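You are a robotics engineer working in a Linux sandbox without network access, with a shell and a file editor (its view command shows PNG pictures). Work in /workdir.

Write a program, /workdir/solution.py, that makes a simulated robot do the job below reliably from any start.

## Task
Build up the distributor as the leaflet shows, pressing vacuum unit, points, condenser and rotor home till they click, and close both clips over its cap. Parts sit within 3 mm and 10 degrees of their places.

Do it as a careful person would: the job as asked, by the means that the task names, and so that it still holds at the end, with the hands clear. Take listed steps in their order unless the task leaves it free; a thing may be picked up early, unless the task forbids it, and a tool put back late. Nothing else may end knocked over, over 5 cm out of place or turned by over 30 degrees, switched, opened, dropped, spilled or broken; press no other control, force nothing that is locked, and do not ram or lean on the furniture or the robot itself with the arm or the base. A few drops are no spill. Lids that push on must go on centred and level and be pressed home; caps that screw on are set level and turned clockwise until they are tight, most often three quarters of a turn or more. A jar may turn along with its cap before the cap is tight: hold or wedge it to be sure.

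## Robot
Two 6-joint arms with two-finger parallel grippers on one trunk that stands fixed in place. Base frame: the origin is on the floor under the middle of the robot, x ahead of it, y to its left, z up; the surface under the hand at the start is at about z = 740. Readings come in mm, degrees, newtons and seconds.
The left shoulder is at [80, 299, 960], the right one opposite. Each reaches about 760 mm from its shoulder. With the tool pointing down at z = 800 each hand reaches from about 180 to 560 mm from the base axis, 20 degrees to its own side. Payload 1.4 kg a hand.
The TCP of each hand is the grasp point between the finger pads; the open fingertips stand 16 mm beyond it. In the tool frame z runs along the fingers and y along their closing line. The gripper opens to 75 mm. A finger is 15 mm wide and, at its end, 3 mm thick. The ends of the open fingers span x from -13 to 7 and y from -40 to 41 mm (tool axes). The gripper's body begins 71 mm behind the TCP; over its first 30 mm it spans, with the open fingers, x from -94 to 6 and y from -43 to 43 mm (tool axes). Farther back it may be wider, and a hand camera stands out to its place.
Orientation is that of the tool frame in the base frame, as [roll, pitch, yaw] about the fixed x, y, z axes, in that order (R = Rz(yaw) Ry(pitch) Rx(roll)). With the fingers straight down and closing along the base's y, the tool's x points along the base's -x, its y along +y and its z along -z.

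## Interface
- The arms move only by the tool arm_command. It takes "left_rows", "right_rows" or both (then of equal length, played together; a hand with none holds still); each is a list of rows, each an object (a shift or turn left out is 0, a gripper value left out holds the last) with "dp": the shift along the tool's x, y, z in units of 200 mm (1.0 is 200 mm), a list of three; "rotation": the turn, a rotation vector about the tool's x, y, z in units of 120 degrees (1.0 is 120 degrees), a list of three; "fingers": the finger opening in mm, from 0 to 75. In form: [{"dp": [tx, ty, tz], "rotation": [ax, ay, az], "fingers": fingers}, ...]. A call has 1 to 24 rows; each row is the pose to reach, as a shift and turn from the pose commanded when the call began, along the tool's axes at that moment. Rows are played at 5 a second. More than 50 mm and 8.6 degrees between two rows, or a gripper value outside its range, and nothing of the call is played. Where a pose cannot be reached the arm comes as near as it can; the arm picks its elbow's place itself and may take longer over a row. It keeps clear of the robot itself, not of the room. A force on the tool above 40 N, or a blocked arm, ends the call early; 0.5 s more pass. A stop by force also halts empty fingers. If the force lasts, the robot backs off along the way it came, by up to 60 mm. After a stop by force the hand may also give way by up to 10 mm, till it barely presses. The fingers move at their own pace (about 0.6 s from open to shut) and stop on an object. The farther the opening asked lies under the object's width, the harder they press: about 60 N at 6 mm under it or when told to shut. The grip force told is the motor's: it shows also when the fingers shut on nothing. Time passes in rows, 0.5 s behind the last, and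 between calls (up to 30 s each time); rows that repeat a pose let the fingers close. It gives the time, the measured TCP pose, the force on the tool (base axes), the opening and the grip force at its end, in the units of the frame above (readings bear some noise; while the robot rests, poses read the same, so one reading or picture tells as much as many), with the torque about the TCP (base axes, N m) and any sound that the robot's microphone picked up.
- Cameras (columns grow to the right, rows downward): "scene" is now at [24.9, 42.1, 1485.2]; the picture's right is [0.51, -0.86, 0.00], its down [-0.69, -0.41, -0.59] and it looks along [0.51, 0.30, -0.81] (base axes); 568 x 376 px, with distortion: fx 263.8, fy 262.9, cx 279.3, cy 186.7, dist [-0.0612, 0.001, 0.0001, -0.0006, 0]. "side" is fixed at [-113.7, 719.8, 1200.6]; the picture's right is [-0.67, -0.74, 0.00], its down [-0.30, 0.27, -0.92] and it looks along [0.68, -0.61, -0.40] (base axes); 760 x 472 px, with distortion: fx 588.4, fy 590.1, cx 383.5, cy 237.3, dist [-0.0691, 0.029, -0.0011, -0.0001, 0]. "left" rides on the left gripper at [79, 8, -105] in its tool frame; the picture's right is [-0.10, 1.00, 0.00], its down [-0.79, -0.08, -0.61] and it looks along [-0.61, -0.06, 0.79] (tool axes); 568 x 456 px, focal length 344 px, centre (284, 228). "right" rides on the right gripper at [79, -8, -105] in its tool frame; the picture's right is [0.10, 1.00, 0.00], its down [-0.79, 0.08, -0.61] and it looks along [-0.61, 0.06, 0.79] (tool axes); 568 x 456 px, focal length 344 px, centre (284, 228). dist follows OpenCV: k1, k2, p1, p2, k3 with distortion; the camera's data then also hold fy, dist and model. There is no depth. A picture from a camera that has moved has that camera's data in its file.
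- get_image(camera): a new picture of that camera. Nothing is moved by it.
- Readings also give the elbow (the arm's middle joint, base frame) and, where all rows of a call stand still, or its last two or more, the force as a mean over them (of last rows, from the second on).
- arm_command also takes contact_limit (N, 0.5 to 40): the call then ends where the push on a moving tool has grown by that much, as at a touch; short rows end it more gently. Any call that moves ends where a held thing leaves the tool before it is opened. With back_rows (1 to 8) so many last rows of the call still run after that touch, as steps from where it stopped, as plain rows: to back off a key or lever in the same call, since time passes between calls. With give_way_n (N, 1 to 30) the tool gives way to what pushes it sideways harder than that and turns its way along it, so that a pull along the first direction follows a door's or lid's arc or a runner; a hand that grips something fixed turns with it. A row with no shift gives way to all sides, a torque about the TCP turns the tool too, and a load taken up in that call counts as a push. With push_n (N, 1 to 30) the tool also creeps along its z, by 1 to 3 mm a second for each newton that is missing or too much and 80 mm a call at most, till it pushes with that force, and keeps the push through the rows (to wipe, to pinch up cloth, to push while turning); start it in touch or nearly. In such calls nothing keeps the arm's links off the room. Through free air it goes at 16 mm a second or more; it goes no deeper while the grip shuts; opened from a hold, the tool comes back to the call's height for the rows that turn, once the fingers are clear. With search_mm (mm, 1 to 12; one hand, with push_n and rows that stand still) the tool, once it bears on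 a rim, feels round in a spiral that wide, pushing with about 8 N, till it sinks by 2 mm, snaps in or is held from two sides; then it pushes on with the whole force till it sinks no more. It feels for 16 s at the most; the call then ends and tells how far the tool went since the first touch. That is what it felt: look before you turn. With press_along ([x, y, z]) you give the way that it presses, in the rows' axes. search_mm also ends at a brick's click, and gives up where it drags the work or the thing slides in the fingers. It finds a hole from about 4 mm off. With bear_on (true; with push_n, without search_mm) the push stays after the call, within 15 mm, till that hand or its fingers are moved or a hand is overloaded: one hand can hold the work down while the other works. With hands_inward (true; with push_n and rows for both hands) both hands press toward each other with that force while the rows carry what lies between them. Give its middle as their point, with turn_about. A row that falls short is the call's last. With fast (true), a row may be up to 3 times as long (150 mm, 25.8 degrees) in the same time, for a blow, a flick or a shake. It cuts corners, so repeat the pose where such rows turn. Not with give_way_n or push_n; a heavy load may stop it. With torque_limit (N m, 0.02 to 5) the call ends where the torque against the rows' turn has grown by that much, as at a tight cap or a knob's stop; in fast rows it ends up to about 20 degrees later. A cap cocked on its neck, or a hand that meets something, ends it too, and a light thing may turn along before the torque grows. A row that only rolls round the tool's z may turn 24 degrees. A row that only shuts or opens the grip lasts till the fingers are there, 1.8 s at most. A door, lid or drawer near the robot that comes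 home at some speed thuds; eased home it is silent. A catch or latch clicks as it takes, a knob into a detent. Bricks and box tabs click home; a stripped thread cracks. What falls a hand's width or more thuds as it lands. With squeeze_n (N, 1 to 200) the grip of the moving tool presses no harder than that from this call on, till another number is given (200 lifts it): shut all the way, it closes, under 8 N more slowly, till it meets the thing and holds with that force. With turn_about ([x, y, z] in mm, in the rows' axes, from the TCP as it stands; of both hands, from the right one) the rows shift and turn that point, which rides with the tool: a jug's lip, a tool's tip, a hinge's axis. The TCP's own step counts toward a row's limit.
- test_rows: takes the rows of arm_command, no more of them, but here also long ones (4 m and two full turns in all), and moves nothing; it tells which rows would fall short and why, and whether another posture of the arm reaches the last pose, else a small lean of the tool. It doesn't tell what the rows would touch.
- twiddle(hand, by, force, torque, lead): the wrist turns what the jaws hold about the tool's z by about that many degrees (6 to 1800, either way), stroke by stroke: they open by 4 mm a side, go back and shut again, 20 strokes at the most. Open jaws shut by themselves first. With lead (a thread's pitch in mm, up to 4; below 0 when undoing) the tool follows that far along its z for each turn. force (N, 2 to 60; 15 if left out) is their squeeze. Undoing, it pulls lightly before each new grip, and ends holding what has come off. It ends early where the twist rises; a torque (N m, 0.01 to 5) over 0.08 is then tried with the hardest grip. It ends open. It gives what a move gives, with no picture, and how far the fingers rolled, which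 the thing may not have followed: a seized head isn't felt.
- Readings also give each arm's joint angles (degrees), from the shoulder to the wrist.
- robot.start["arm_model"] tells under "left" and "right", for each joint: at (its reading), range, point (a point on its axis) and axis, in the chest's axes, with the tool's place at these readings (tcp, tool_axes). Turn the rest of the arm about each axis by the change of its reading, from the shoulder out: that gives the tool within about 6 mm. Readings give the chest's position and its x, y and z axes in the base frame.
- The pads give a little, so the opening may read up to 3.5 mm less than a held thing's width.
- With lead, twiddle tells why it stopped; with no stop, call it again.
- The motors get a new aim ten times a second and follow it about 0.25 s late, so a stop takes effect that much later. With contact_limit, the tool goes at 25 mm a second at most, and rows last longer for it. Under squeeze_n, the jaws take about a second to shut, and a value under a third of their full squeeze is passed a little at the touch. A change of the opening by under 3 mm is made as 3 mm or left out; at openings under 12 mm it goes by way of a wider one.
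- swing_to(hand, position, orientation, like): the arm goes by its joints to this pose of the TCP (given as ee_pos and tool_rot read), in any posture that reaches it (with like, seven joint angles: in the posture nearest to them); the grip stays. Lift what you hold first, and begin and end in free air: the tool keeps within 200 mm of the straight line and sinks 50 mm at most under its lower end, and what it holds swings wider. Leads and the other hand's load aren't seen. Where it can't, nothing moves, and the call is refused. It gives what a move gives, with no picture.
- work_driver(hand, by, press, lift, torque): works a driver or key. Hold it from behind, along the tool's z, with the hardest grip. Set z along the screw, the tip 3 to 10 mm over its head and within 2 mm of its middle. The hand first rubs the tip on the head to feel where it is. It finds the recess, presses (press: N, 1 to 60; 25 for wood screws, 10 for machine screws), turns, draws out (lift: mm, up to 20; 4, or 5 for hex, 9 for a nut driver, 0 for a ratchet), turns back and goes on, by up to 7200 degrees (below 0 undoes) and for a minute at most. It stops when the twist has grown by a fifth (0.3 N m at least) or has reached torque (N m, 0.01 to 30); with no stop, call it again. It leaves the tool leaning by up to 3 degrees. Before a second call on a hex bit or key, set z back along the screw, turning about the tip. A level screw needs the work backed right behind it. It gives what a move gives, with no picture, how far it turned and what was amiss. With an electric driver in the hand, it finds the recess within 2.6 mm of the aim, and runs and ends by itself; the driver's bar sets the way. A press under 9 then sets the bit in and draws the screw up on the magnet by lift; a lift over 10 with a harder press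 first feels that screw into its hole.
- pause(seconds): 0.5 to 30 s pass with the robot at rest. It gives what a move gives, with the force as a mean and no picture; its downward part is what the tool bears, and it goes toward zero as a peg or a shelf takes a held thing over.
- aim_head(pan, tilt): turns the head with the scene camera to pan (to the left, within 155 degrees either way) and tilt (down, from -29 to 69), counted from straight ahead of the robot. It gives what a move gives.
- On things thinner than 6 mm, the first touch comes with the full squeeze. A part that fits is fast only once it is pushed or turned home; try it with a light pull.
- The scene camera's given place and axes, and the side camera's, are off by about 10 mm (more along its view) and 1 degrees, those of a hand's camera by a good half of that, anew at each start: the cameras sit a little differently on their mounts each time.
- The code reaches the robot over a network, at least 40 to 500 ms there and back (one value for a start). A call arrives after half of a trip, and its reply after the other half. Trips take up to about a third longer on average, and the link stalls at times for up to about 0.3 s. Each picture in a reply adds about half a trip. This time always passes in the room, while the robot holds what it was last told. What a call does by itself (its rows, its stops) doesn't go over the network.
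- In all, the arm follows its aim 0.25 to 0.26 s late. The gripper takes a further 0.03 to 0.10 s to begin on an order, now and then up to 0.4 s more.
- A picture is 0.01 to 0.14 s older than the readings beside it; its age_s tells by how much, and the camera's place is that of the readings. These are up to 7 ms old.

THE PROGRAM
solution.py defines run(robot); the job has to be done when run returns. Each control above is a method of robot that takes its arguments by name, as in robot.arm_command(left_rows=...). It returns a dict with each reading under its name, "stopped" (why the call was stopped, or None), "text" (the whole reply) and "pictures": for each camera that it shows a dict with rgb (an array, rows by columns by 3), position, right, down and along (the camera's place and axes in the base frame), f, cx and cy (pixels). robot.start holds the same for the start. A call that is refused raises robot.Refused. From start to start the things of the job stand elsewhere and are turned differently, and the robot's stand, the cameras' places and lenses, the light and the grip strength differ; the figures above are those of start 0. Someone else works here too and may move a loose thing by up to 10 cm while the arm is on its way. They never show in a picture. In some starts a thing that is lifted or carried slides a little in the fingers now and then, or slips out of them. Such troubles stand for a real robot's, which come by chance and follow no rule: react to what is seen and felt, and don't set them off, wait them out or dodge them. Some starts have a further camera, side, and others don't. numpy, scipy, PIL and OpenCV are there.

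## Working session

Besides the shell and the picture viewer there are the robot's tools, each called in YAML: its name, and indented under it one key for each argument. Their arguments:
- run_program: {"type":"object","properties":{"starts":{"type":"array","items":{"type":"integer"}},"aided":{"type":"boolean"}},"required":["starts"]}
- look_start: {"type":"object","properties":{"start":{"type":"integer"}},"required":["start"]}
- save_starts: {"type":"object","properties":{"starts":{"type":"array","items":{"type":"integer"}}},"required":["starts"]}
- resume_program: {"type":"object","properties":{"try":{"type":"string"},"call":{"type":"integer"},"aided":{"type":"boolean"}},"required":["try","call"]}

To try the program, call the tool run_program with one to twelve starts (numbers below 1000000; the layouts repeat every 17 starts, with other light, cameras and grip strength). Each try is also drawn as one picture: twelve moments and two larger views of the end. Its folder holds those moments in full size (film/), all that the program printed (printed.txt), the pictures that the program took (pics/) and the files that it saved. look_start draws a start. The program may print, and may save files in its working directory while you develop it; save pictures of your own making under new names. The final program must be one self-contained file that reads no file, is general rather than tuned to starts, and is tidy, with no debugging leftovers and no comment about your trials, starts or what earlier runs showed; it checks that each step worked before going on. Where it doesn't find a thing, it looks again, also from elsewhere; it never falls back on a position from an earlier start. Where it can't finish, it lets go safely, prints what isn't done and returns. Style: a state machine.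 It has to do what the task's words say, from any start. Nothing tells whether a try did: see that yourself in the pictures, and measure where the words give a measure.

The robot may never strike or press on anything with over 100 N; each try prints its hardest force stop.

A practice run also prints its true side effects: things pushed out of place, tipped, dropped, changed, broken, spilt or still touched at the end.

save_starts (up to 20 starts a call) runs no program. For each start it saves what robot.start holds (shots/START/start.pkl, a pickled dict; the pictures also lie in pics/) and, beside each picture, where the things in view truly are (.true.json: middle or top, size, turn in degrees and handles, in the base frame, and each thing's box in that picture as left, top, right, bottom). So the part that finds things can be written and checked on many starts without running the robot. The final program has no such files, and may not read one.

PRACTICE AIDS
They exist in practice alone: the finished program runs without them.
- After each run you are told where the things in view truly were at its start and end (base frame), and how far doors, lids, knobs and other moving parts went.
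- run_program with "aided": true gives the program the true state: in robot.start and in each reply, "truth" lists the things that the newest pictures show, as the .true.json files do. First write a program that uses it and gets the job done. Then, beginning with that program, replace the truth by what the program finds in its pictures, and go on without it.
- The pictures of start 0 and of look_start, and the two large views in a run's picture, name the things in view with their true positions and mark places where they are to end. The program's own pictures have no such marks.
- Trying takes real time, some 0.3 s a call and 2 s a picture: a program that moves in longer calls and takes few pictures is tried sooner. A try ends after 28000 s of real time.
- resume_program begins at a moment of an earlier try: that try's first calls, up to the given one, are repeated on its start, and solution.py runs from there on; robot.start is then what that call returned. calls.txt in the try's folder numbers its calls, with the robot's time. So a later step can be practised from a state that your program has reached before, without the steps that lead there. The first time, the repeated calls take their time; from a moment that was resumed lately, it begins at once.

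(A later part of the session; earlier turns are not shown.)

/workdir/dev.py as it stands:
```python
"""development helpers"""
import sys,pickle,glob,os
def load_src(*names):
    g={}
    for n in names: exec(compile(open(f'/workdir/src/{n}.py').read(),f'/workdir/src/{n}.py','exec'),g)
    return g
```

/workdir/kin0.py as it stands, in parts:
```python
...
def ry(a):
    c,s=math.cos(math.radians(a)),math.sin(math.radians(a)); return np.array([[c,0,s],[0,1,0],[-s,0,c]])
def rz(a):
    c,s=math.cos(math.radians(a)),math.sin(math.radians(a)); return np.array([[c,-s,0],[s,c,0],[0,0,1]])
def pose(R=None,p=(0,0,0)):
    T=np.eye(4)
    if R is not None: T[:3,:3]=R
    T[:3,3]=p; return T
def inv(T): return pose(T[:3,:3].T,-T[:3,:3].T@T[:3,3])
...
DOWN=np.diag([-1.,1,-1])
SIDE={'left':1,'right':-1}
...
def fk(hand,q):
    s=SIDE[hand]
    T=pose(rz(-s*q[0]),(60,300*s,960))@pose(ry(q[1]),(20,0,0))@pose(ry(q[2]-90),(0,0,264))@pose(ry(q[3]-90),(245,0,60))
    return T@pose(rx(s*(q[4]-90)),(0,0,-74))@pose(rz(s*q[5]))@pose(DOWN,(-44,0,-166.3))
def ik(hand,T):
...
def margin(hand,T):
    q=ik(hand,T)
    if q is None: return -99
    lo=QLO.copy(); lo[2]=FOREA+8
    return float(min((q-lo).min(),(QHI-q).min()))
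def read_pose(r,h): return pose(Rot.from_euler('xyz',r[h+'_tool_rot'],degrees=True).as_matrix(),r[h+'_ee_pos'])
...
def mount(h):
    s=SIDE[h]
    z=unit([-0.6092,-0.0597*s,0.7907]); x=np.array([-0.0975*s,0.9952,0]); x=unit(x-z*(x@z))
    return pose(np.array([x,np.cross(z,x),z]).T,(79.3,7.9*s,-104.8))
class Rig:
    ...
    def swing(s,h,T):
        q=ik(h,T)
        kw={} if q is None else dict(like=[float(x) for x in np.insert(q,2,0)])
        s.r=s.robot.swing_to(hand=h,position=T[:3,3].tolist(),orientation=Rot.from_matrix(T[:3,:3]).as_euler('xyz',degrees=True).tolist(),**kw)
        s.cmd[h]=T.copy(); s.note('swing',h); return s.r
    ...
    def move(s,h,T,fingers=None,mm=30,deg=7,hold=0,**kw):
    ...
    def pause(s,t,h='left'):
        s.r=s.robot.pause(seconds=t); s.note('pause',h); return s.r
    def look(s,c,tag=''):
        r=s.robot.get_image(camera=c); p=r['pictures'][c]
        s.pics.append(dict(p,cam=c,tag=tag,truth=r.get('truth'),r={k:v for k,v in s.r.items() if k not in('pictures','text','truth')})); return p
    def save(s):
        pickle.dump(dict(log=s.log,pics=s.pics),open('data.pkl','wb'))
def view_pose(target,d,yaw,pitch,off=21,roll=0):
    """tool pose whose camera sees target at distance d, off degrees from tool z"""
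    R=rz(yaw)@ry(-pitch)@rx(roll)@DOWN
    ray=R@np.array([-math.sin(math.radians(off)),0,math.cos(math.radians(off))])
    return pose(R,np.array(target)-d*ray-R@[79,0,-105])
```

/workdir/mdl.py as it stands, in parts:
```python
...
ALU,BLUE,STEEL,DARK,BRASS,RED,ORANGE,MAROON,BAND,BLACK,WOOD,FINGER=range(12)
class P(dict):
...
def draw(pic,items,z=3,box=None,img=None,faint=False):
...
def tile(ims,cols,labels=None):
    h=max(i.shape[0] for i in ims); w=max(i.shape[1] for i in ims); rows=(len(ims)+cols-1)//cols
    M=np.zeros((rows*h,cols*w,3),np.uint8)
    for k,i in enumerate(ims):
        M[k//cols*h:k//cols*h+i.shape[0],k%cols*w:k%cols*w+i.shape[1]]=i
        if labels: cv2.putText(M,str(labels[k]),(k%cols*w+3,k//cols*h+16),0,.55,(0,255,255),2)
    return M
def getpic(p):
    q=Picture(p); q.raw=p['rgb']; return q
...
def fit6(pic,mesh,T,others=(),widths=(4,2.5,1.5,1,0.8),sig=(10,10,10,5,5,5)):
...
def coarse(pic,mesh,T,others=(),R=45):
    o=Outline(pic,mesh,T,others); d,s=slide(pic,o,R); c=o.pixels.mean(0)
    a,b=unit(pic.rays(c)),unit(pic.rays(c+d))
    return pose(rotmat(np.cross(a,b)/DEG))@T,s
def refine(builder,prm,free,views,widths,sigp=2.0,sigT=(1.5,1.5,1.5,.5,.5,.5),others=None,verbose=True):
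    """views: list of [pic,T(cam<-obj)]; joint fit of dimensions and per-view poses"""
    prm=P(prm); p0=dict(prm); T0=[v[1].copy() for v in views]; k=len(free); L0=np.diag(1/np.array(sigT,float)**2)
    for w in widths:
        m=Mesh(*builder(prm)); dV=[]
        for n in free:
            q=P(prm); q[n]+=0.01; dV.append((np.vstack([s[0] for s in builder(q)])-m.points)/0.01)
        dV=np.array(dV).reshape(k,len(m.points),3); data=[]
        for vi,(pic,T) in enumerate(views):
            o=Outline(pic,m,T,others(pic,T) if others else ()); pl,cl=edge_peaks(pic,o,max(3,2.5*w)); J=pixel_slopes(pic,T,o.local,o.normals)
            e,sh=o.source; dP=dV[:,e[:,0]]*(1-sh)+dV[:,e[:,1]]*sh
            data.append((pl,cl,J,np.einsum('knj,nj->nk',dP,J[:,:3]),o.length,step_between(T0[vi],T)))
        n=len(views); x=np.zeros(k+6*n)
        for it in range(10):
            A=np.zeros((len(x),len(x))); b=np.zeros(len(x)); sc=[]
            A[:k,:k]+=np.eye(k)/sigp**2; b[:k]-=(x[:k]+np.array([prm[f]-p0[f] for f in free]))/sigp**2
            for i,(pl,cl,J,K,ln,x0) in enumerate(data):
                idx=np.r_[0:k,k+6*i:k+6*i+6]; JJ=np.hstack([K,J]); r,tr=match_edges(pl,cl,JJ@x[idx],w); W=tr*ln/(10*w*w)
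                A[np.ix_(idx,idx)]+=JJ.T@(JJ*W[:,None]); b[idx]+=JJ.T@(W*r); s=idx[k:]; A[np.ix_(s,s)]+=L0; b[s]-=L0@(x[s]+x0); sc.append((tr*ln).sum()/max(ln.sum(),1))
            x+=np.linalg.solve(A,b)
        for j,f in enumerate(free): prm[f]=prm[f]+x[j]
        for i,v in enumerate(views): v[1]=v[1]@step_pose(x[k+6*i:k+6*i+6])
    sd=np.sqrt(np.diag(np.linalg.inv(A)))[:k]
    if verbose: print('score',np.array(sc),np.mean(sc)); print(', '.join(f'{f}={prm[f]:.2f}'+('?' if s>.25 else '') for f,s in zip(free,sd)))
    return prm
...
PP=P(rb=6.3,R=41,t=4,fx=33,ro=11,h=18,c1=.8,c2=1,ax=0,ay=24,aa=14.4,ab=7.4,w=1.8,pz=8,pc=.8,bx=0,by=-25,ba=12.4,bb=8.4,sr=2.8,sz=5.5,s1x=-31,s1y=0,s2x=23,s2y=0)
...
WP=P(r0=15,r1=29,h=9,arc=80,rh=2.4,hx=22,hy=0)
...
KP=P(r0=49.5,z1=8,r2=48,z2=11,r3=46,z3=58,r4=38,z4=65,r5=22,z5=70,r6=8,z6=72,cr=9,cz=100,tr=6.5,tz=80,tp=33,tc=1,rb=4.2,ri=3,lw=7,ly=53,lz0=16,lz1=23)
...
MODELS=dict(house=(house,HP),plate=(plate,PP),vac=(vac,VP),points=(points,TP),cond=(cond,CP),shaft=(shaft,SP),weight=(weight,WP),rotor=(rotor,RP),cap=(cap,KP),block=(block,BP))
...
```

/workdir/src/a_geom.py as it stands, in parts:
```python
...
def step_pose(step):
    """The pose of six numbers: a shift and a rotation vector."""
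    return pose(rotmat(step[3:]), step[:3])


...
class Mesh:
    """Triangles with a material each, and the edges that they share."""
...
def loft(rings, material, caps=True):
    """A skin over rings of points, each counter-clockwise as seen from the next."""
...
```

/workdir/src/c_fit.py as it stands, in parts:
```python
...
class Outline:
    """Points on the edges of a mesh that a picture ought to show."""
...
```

View /workdir/v/a.png

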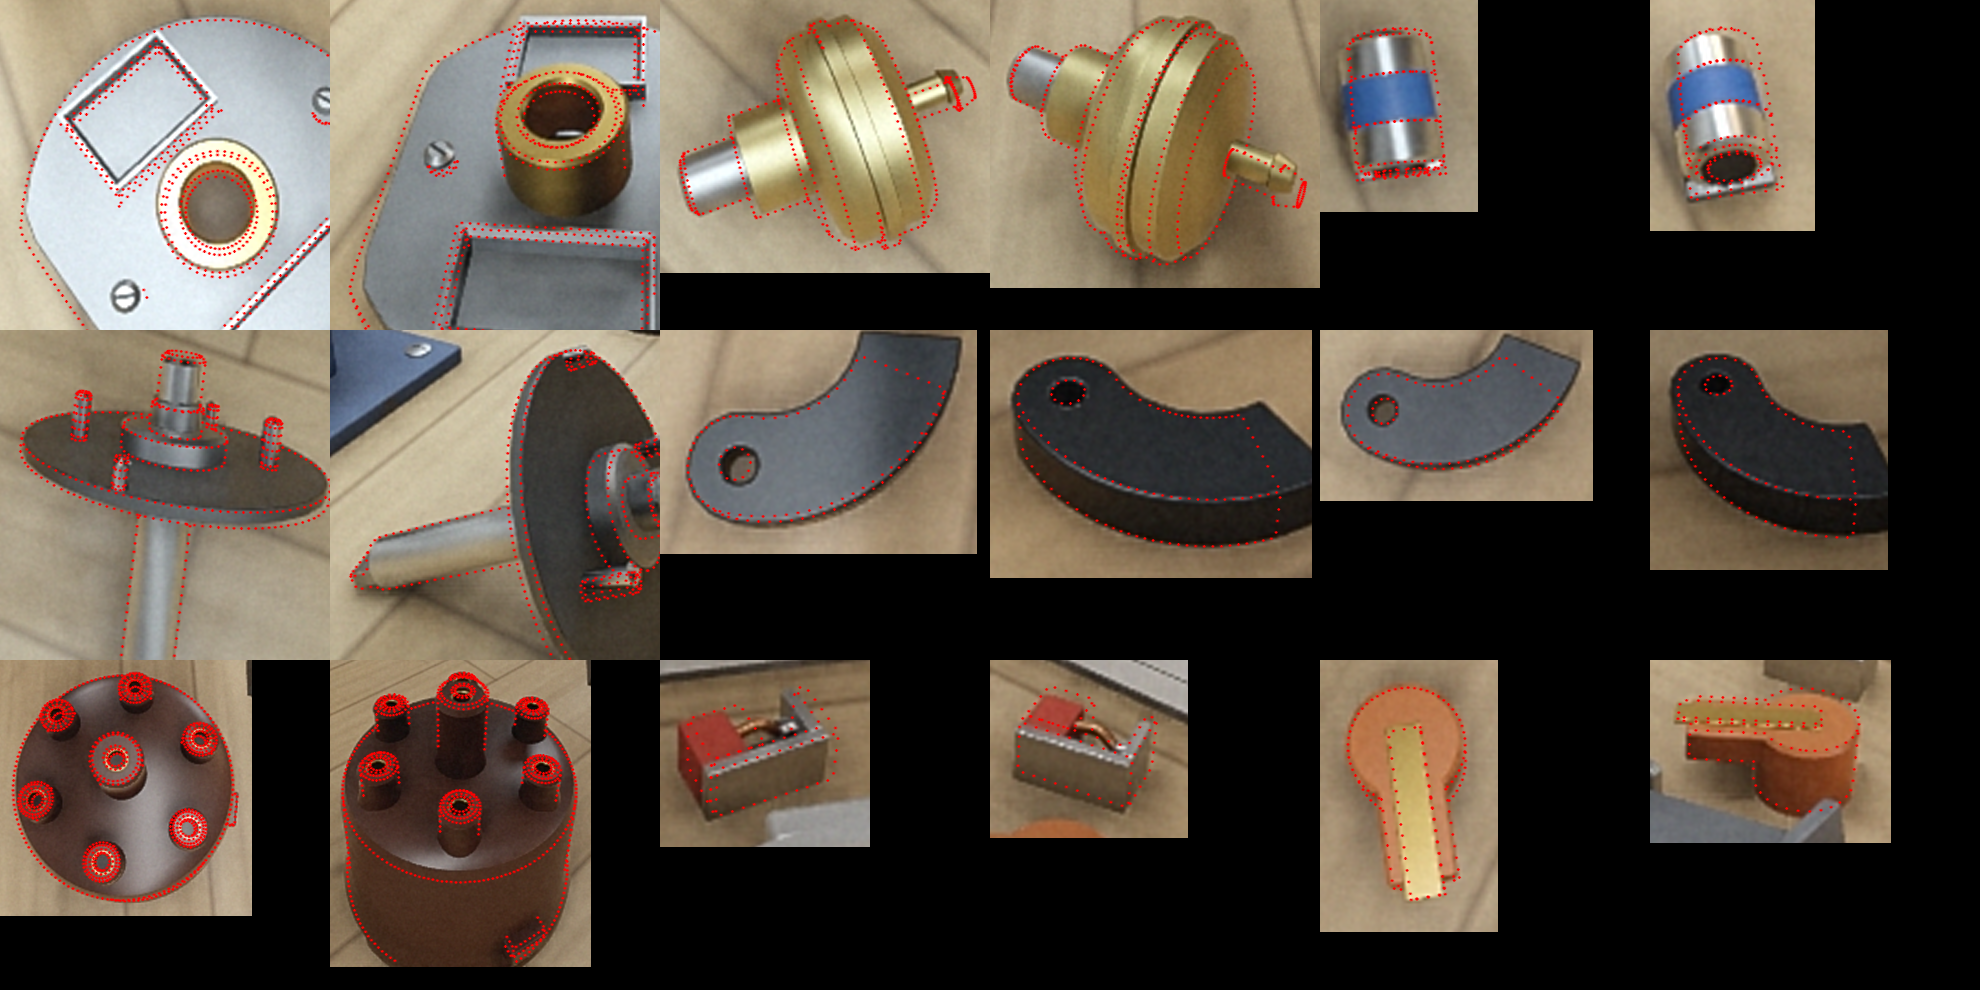

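```bash
cd /workdir; cat > t4.py <<'E'
from mdl import *
D=pickle.load(open('runs/006_start12/data.pkl','rb')); O=pickle.load(open('parts0.pkl','rb'))
fixed=dict(plate=['R'],vac=['rr','L'],cond=['a','b'],shaft=['R','L'],weight=['hy'],cap=['cz'],points=['a','b'],rotor=['r'])
WP.update(arc=95); KP.update(z3=61,z4=66); PP.update(fx=32.6)
out={}; ims=[]
for tag,(name,T,V) in O.items():
    b,p=MODELS[name]; m=Mesh(*b(p)); views=[]
    for i,T in V.items():
        pic=getpic(D['pics'][i]); T,s=coarse(pic,m,T,R=7.5); T,s,o=fit6(pic,m,T,widths=(1.5,1),sig=(1.5,1.5,1.5,1,1,1)); views.append([pic,T])
    print(tag); p=refine(b,p,[k for k in p if k not in fixed[name]],views,(1.5,1.2,1,.8,.7,.6,.6),sigp=1.0,sigT=(1,1,1,1,1,1))
    out[tag]=(name,dict(p),{i:v[1] for i,v in zip(V,views)}); m=Mesh(*b(p))
    for pic,T in views[1::max(1,len(views)//2)][:2]:
        im=draw(pic,[(Outline(pic,m,T,spacing=4),(0,0,255))],2.2 if name in('plate','shaft','vac') else 1.6 if name=='cap' else 3.5); ims.append(im[:380,:380])
pickle.dump(out,open('parts1.pkl','wb')); cv2.imwrite('v/a.png',tile(ims[:8]+ims[8:10]+ims[12:],4))
E
time python3 t4.py
```

```text
plate
score [0.69 0.54 0.51 0.65 0.69 0.59 0.58 0.68 0.55 0.68] 0.6136494501123352
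rb=7.46, t=3.08, fx=32.93, ro=11.40, h=17.80, c1=0.02, c2=-0.03, ax=-0.43, ay=25.62, aa=14.80, ab=7.75, w=1.12, pz=7.59, pc=1.13, bx=-0.48, by=-25.64, ba=12.74, bb=8.64, sr=2.98, sz=4.29, s1x=-32.13, s1y=-0.07, s2x=25.10, s2y=-0.04
vac
score [0.49 0.46 0.5  0.46 0.48 0.5  0.49 0.49 0.48 0.51 0.45] 0.483360421389864
n2=1.85, n1=3.64, n0=3.02, nl=5.80, x7=48.93, r6=16.29, x6=47.29, rc=21.04, x5=43.19, x4=37.99, x3=34.73, x2=28.84, r1=17.68, x1b=25.94, rn=9.73, x1=24.52, x0=12.64, rp=5.79, cp=0.05
cond
score [0.5  0.53 0.57 0.58 0.48 0.51 0.47] 0.5196309044941314
t=1.46, re=4.72, le=11.94, l=10.88, r=7.77, c=0.76, lb=3.78, z=8.78, sl=3.80, sb=7.97, sz=7.39?
shaft
score [0.47 0.53 0.49 0.46 0.51 0.48 0.53 0.49 0.53 0.47 0.48 0.52 0.56 0.48 0.52 0.53 0.5  0.47 0.51 0.47] 0.5005806560481606
rs=5.88, tc=0.17, tz=6.11, tw=2.36, c0=58.73, rc=9.94, d0=68.75, d1=71.57, rh=12.68, h1=76.52, rn=5.76, n1=84.00, rt=4.66, ct=1.65, fw=5.10?, pr=2.21, pz=82.91, pc=1.47, px=0.31, py=22.10, qr=1.63, qz=76.73, qx=31.42, qy=-10.78
w1
score [0.68 0.69 0.7  0.65 0.65 0.68 0.66 0.69 0.68 0.69 0.69] 0.6796426448848143
r0=13.90, r1=29.32, h=8.13, arc=95.71?, rh=2.65, hx=21.68
w2
score [0.68 0.7  0.7  0.67 0.66 0.67 0.6  0.7  0.68 0.68 0.69] 0.6755934392843751
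r0=13.97, r1=29.41, h=8.16, arc=95.62?, rh=2.75, hx=21.66
cap
score [0.62 0.48 0.51 0.48 0.46 0.46 0.51 0.63] 0.5176713028896466
r0=50.39, z1=6.58?, r2=47.46, z2=10.84?, r3=44.12, z3=64.67, r4=39.04?, z4=67.65?, r5=22.00?, z5=70.00?, r6=8.00?, z6=72.00?, cr=8.64, tr=6.06, tz=81.87, tp=33.02, tc=0.00, rb=3.14, ri=3.17, lw=7.86, ly=52.97, lz0=14.27?, lz1=21.55?
points
score [0.57 0.58 0.65] 0.5982183364557212
t=3.08, r0=13.75?, r1=2.96?, rb=7.03, rz=16.39?, w0=10.98?, w1=13.98?, wb=6.86?, wz=16.68?, pr=2.50?, ph=1.00?
rotor
score [0.57 0.5  0.56 0.58] 0.5519635259527852
h=16.96?, a=27.48?, b=6.38, z0=9.78?, s0=-3.51?, s1=30.80?, sb=3.44, sz=17.92?
real	0m5.721s
user	0m7.079s
sys	0m0.232s
```

View /workdir/v/a.png

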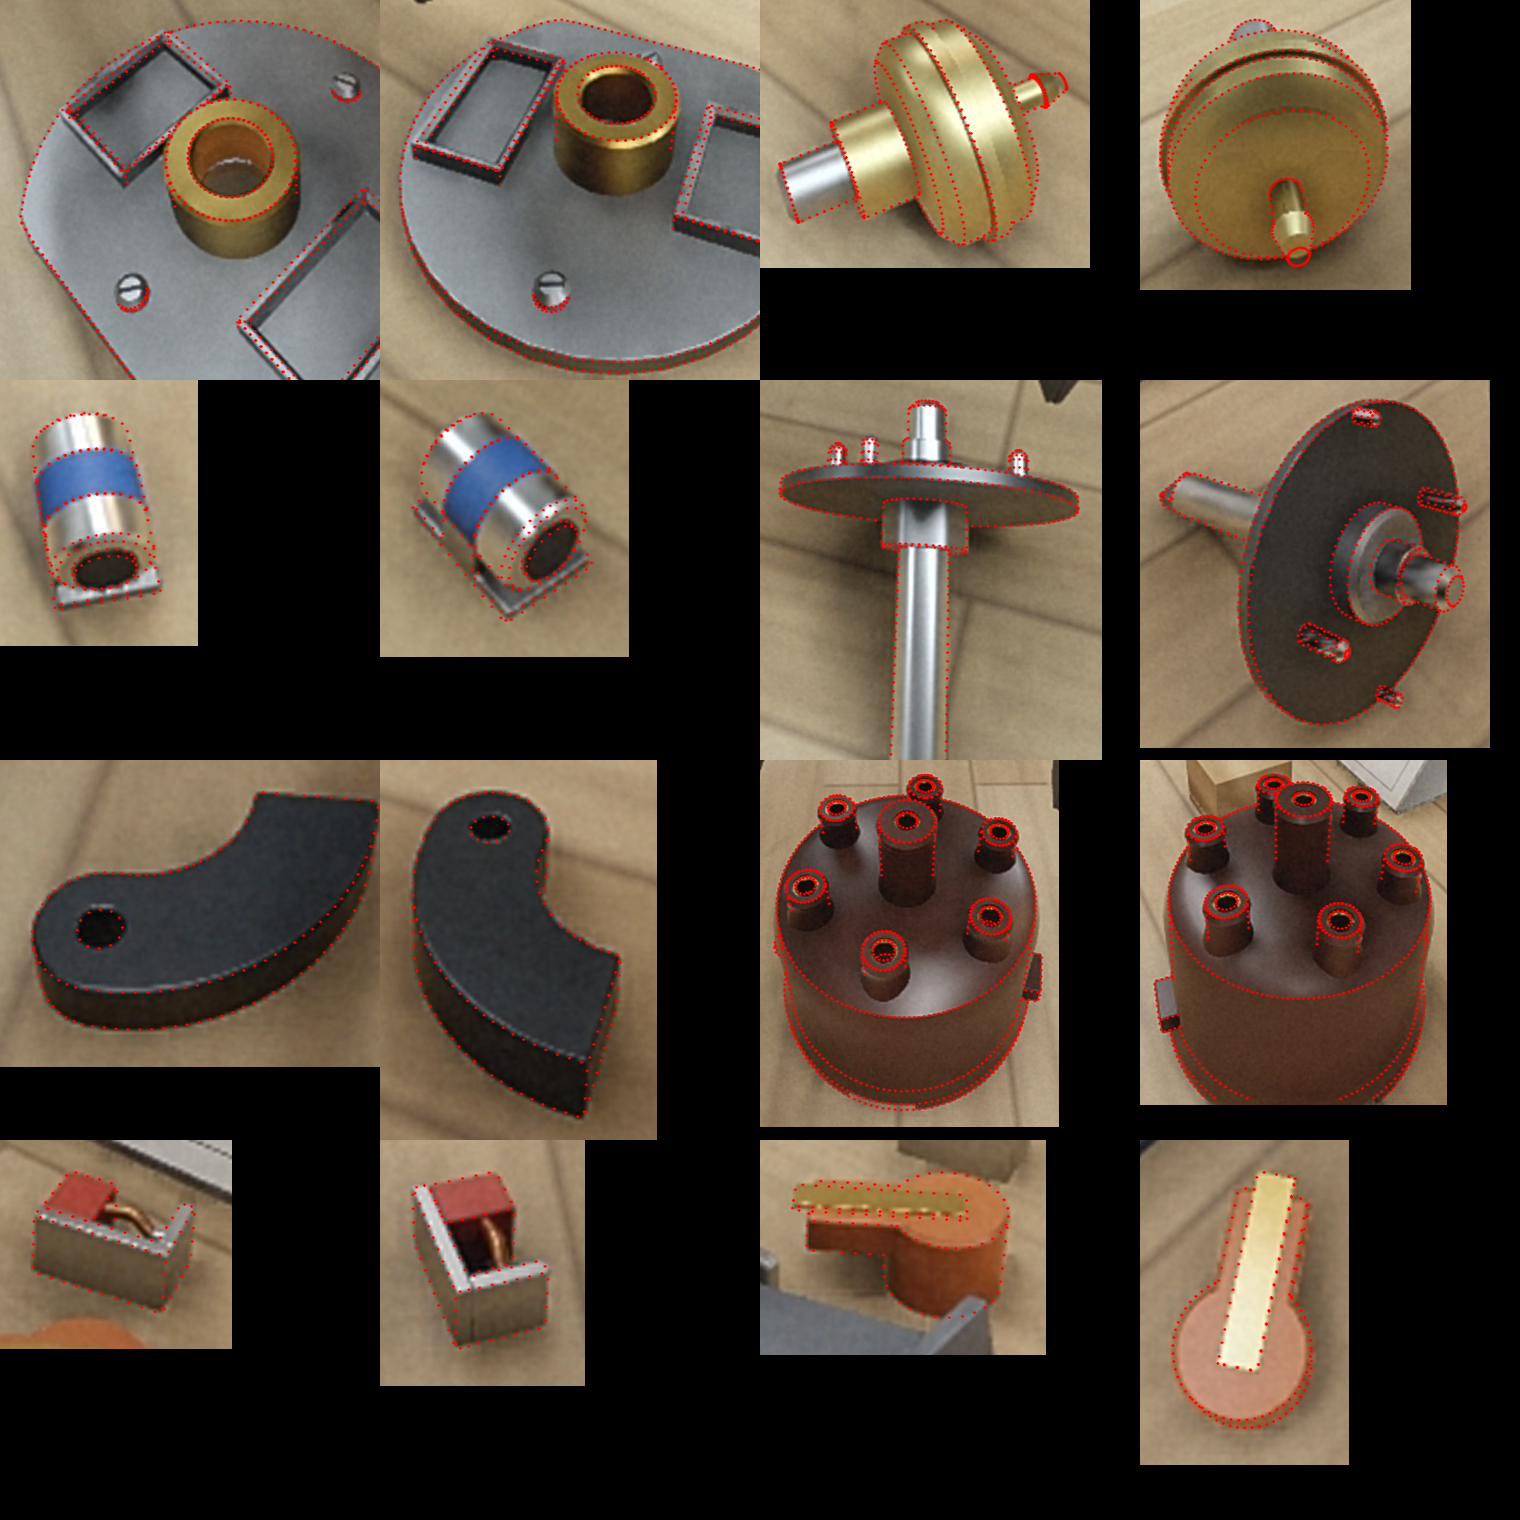

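```bash
cd /workdir; cat > exp/e3.py <<'E'
def run(robot):
    g=Rig(robot)
    park={h:pose(DOWN,(200,420*SIDE[h],980)) for h in SIDE}
    g.swing('left',park['left']); g.swing('right',park['right'])
    for h in SIDE:
        T=pose(rz(-20*SIDE[h])@DOWN,(330,250*SIDE[h] if h=='left' else -380,870)); g.swing(h,T)
        for f in (75,60,45,30,15,0):
            g.move(h,T,fingers=f,hold=4); g.look(h,f'own')
        g.move(h,T,fingers=40,hold=3); g.swing(h,park[h])
    # the left gripper as the right camera sees it
    for yaw in (-135,-90,-45,0,45):
        T=pose(rz(yaw)@DOWN,(280,30,900)); g.swing('left',T)
        for p,vy in ((45,70),(60,70)):
            V=view_pose((285,30,925),230,vy,p,off=22)
            print(yaw,p,margin('left',T),margin('right',V),V[:3,3])
            try: g.swing('right',V); g.pause(.5); g.look('right','other')
            except robot.Refused as e: print(e)
        g.swing('right',park['right'])
    g.swing('left',park['left'])
    # small steps
    T=pose(rz(-20)@ry(-10)@DOWN,(480,150,860)); g.swing('left',T); q0=ik('left',T)
    for k in range(4): g.pause(1); print('rest',(ik('left',read_pose(g.r,'left'))-q0).round(2))
    for j in range(6):
        out=[]
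        for d in (.25,.5,.75,1,1.5,1.25,1,.75,.5,.25,0,-.5,0):
            q=q0.copy(); q[j]+=d; g.move('left',fk('left',q)); e=ik('left',read_pose(g.r,'left'))-q0; out.append((d,round(e[j],2)))
        print(j,' '.join(f'{a}:{b}' for a,b in out),e.round(2),g.r['t'])
    g.save()
E
cat src/kin0.py exp/e3.py > solution.py
```

```text
(no output)
```

run_program:
  starts: [12]

```text
start 12: the program ran to its end; ended at 135 s after 144 calls; force stops 0; side effects: none; picture: runs/007_start12/film.png
truly, at the start (base frame, mm): breaker plate middle [269.0, 271.0, 749.0], turned -72.0 degrees; distributor shaft middle [279.0, 2.0, 762.0], turned 102.0 degrees; advance weight middle [287.0, -241.0, 744.0], turned 92.0 degrees; advance weight middle [305.0, -155.0, 744.0], turned 91.0 degrees; distributor cap middle [474.0, -292.0, 790.0], turned 168.0 degrees; vacuum unit middle [304.0, 149.0, 763.0], turned -118.0 degrees; breaker points middle [545.0, -34.0, 747.0], turned -167.0 degrees; condenser middle [554.0, 244.0, 748.0], turned 167.0 degrees; rotor middle [499.0, -50.0, 749.0], turned 125.0 degrees; right spring clip middle [413.0, -106.0, 812.0], turned to 75.0 degrees (shut 0.0, open 75.0); left spring clip middle [413.0, 56.0, 812.0], turned to 75.0 degrees (shut 0.0, open 75.0); distributor leaflet middle [672.0, -15.0, 873.0], turned -90.0 degrees
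truly, at the end (base frame, mm): breaker plate middle [269.0, 271.0, 749.0], turned -72.0 degrees; distributor shaft middle [279.0, 2.0, 762.0], turned 102.0 degrees; advance weight middle [287.0, -241.0, 744.0], turned 92.0 degrees; advance weight middle [305.0, -155.0, 744.0], turned 91.0 degrees; distributor cap middle [474.0, -292.0, 790.0], turned 168.0 degrees; vacuum unit middle [304.0, 149.0, 763.0], turned -118.0 degrees; breaker points middle [545.0, -34.0, 747.0], turned -167.0 degrees; condenser middle [554.0, 244.0, 748.0], turned 167.0 degrees; rotor middle [499.0, -50.0, 749.0], turned 125.0 degrees; left spring clip middle [413.0, 56.0, 812.0], turned to 75.0 degrees (shut 0.0, open 75.0); distributor leaflet middle [672.0, -15.0, 873.0], turned -90.0 degrees; right spring clip middle [413.0, -106.0, 812.0], turned to 75.0 degrees (shut 0.0, open 75.0); brass thrust washer middle [298.0, -635.0, 744.0], turned -90.0 degrees; zinc anode middle [298.0, -710.0, 747.0], turned -90.0 degrees; smoked cheese middle [463.0, 530.0, 751.0], turned 0.0 degrees; new propeller middle [423.0, -700.0, 757.0], turned -90.0 degrees
truly, parts that move: right spring clip turns from 0 (shut) to 75 (open) degrees: 75 at the start, 75 to 75 on the way, 75 at the end; left spring clip turns from 0 (shut) to 75 (open) degrees: 75 at the start, 75 to 75 on the way, 75 at the end; green gift box inner wall turns from 90 (shut) to 0 (open) degrees: -0 at the start, -0 to -0 on the way, -0 at the end; green gift box left front ear turns from 90 (shut) to 0 (open) degrees: -0 at the start, -0 to -0 on the way, -0 at the end; green gift box wall top turns from 90 (shut) to 0 (open) degrees: -0 at the start, -0 to -0 on the way, -0 at the end; green gift box front wall turns from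 90 (shut) to 0 (open) degrees: -0 at the start, -0 to -0 on the way, -0 at the end
-135 45 27.174994112423704 50.669112339369704 [257.08825989 -46.6868757  996.48338324]
it found no way there; nothing moved
-135 60 27.174994112423704 28.846247218241473 [251.71152543 -61.4593322  972.92582012]
it found no way there; nothing moved
-90 45 24.61562964334125 50.669112339369704 [257.08825989 -46.6868757  996.48338324]
it found no way there; nothing moved
-90 60 24.61562964334125 28.846247218241473 [251.71152543 -61.4593322  972.92582012]
it found no way there; nothing moved
-45 45 23.677152919940582 50.669112339369704 [257.08825989 -46.6868757  996.48338324]
it found no way there; nothing moved
-45 60 23.677152919940582 28.846247218241473 [251.71152543 -61.4593322  972.92582012]
0 45 25.20139676129051 50.669112339369704 [257.08825989 -46.6868757  996.48338324]
0 60 25.20139676129051 28.846247218241473 [251.71152543 -61.4593322  972.92582012]
45 45 27.849630431224256 50.669112339369704 [257.08825989 -46.6868757  996.48338324]
it found no way there; nothing moved
45 60 27.849630431224256 28.846247218241473 [251.71152543 -61.4593322  972.92582012]
rest [ 0.36 -0.67 -0.33  0.4   0.03 -0.33]
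rest [ 0.35 -0.7  -0.26  0.35  0.05 -0.24]
rest [ 0.33 -0.71 -0.21  0.32  0.05 -0.27]
rest [ 0.34 -0.7  -0.21  0.31  0.07 -0.16]
0 0.25:0.31 0.5:0.44 0.75:0.6 1:0.72 1.5:1.23 1.25:1.14 1:0.92 0.75:0.93 0.5:0.71 0.25:0.43 0:0.21 -0.5:-0.27 0:-0.08 [-0.08 -0.69  0.07  0.01  0.12  0.12] 80.8
1 0.25:-0.32 0.5:-0.19 0.75:-0.22 1:0.3 1.5:0.88 1.25:0.98 1:0.99 0.75:0.87 0.5:0.81 0.25:0.78 0:0.74 -0.5:0.4 0:0.34 [0.03 0.34 0.25 0.01 0.01 0.03] 91.7
2 0.25:0.8 0.5:0.72 0.75:0.78 1:0.83 1.5:1.36 1.25:1.15 1:1.11 0.75:1.21 0.5:1.07 0.25:0.65 0:0.47 -0.5:0.01 0:-0.1 [-0.05  0.38 -0.1   0.12  0.01  0.05] 102.7
3 0.25:0.01 0.5:0.15 0.75:0.71 1:0.76 1.5:0.83 1.25:0.93 1:0.96 0.75:1.01 0.5:0.02 0.25:0.05 0:0.24 -0.5:-0.37 0:-0.07 [-0.05  0.31  0.17 -0.07  0.01  0.05] 113.6
4 0.25:0.01 0.5:0.01 0.75:0.41 1:0.72 1.5:0.92 1.25:0.92 1:0.91 0.75:0.91 0.5:0.62 0.25:0.63 0:0.42 -0.5:-0.08 0:0.02 [-0.01  0.28  0.21 -0.19  0.02  0.09] 124.3
5 0.25:0.15 0.5:0.13 0.75:0.3 1:0.31 1.5:1.07 1.25:1.06 1:1.08 0.75:0.81 0.5:0.8 0.25:0.59 0:0.38 -0.5:-0.2 0:-0.15 [ 0.04  0.14  0.16  0.1   0.08 -0.15] 135.2
```

```bash
cd /workdir; python3 - <<'E'
from mdl import *
D=pickle.load(open('runs/007_start12/data.pkl','rb'))
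P_=D['pics']; g=lambda p:(255*(p['rgb'][:,:,::-1]/255.)**.6).astype(np.uint8)
print([(i,p['tag'],p['r'][p['cam']+'_opening']) for i,p in enumerate(P_)])
cv2.imwrite('v/a.png',tile([g(P_[i]) for i in (0,3,5,6,8,11,12,13,15)],3))
E
```

```text
[(0, 'own', 75.0), (1, 'own', 60.0), (2, 'own', 45.0), (3, 'own', 30.0), (4, 'own', 15.0), (5, 'own', 0.0), (6, 'own', 75.0), (7, 'own', 60.0), (8, 'own', 45.0), (9, 'own', 30.0), (10, 'own', 15.0), (11, 'own', 0.0), (12, 'other', 40.0), (13, 'other', 40.0), (14, 'other', 40.0), (15, 'other', 40.0)]
```

View /workdir/v/a.png

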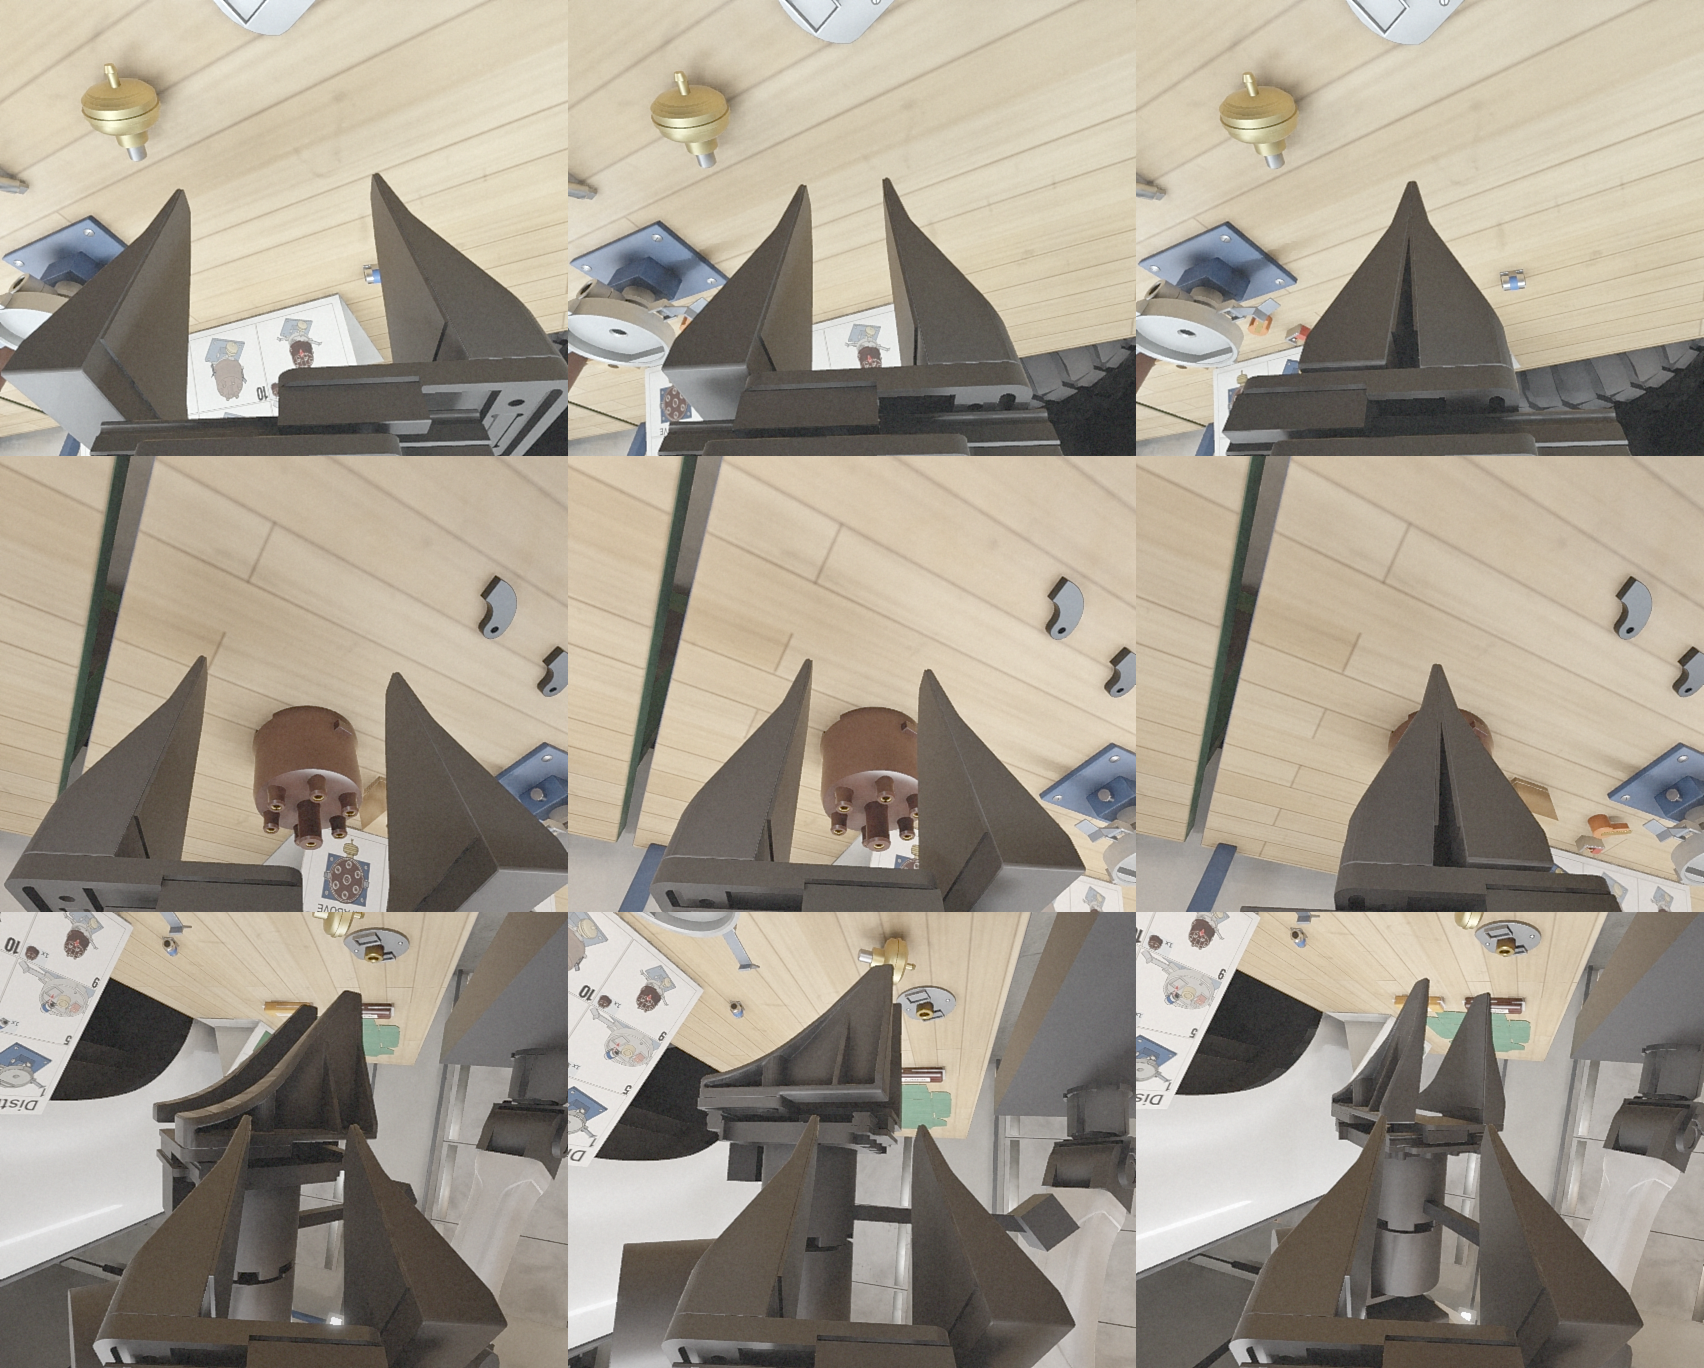

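```bash
cd /workdir; python3 - <<'E'
s=open('mdl.py').read()
s=s.replace("""        m=Mesh(*builder(prm)); dV=[]
        for n in free:
            q=P(prm); q[n]+=0.01; dV.append((np.vstack([s[0] for s in builder(q)])-m.points)/0.01)
        dV=np.array(dV).reshape(k,len(m.points),3); data=[]
        for vi,(pic,T) in enumerate(views):
""","""        cache={}; data=[]
        for vi,(pic,T) in enumerate(views):
            args=getattr(pic,'args',())
            if args not in cache:
                m=Mesh(*builder(prm,*args)); dV=[]
                for n in free:
                    q=P(prm); q[n]+=0.01; dV.append((np.vstack([s[0] for s in builder(q,*args)])-m.points)/0.01)
                cache[args]=m,np.array(dV).reshape(k,len(m.points),3)
            m,dV=cache[args]
""")
s=s.replace("A[np.ix_(s,s)]+=L0; b[s]-=L0@(x[s]+x0)","Li=getattr(views[i][0],'L0',L0); A[np.ix_(s,s)]+=Li; b[s]-=Li@(x[s]+x0)")
s+='''
FZ=[-62,-50,-35,-20,-8,2,10,16]
def fingers(p,op):
    rings=[np.array([[p[f'f{k}'],p[f'j{k}'],z],[p[f'n{k}'],p[f'i{k}'],z],[p[f'm{k}'],p[f'i{k}']+p[f't{k}'],z],[p[f'f{k}'],p[f'j{k}']+p[f'u{k}'],z]])+[0,op/2,0] for k,z in enumerate(FZ)]
    return [loft(rings,FINGER),loft([r[::-1]*[1,-1,1] for r in rings],FINGER)]
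FP=P()
for k,(f,n,t,u,i) in enumerate(zip([-92,-64,-42,-27,-17,-10,-6,-3],[6,6,6,6,6,6,5,4],[28,24,17,11,6.5,4.5,3,1.5],[8,8,7,6,5,4,3,1.5],[2,1.5,1,.5,0,0,0,0])):
    FP.update({f'f{k}':f,f'n{k}':n,f'm{k}':n,f't{k}':t,f'u{k}':u,f'i{k}':i,f'j{k}':i})
'''
open('mdl.py','w').write(s)
E
cat > t5.py <<'E'
from mdl import *
from kin0 import mount,SIDE,read_pose
import kfit
D=pickle.load(open('runs/007_start12/data.pkl','rb')); x,_=pickle.load(open('runs/006_start12/kin.pkl','rb'))
ims=[]
for i in (0,3,6,9,13,12):
    p=D['pics'][i]; pic=getpic(p); pic.raw=(255*(p['rgb']/255.)**.6).astype(np.uint8); h=p['cam']
    T=inv(mount(h)@step_pose(x[6:12] if h=='left' else x[31:37]))
    m=Mesh(*fingers(FP,p['r'][h+'_opening']))
    if i>11:
        T=inv(pic.frame)@read_pose(p['r'],'left'); T,s=coarse(pic,m,T,R=50)
    ims.append(draw(pic,[(Outline(pic,m,T),(0,0,255))],1.15,box=(0,130,568,456) if i<12 else (0,0,568,326)))
cv2.imwrite('v/a.png',tile(ims,3))
E
python3 t5.py
```

```text
(no output)
```

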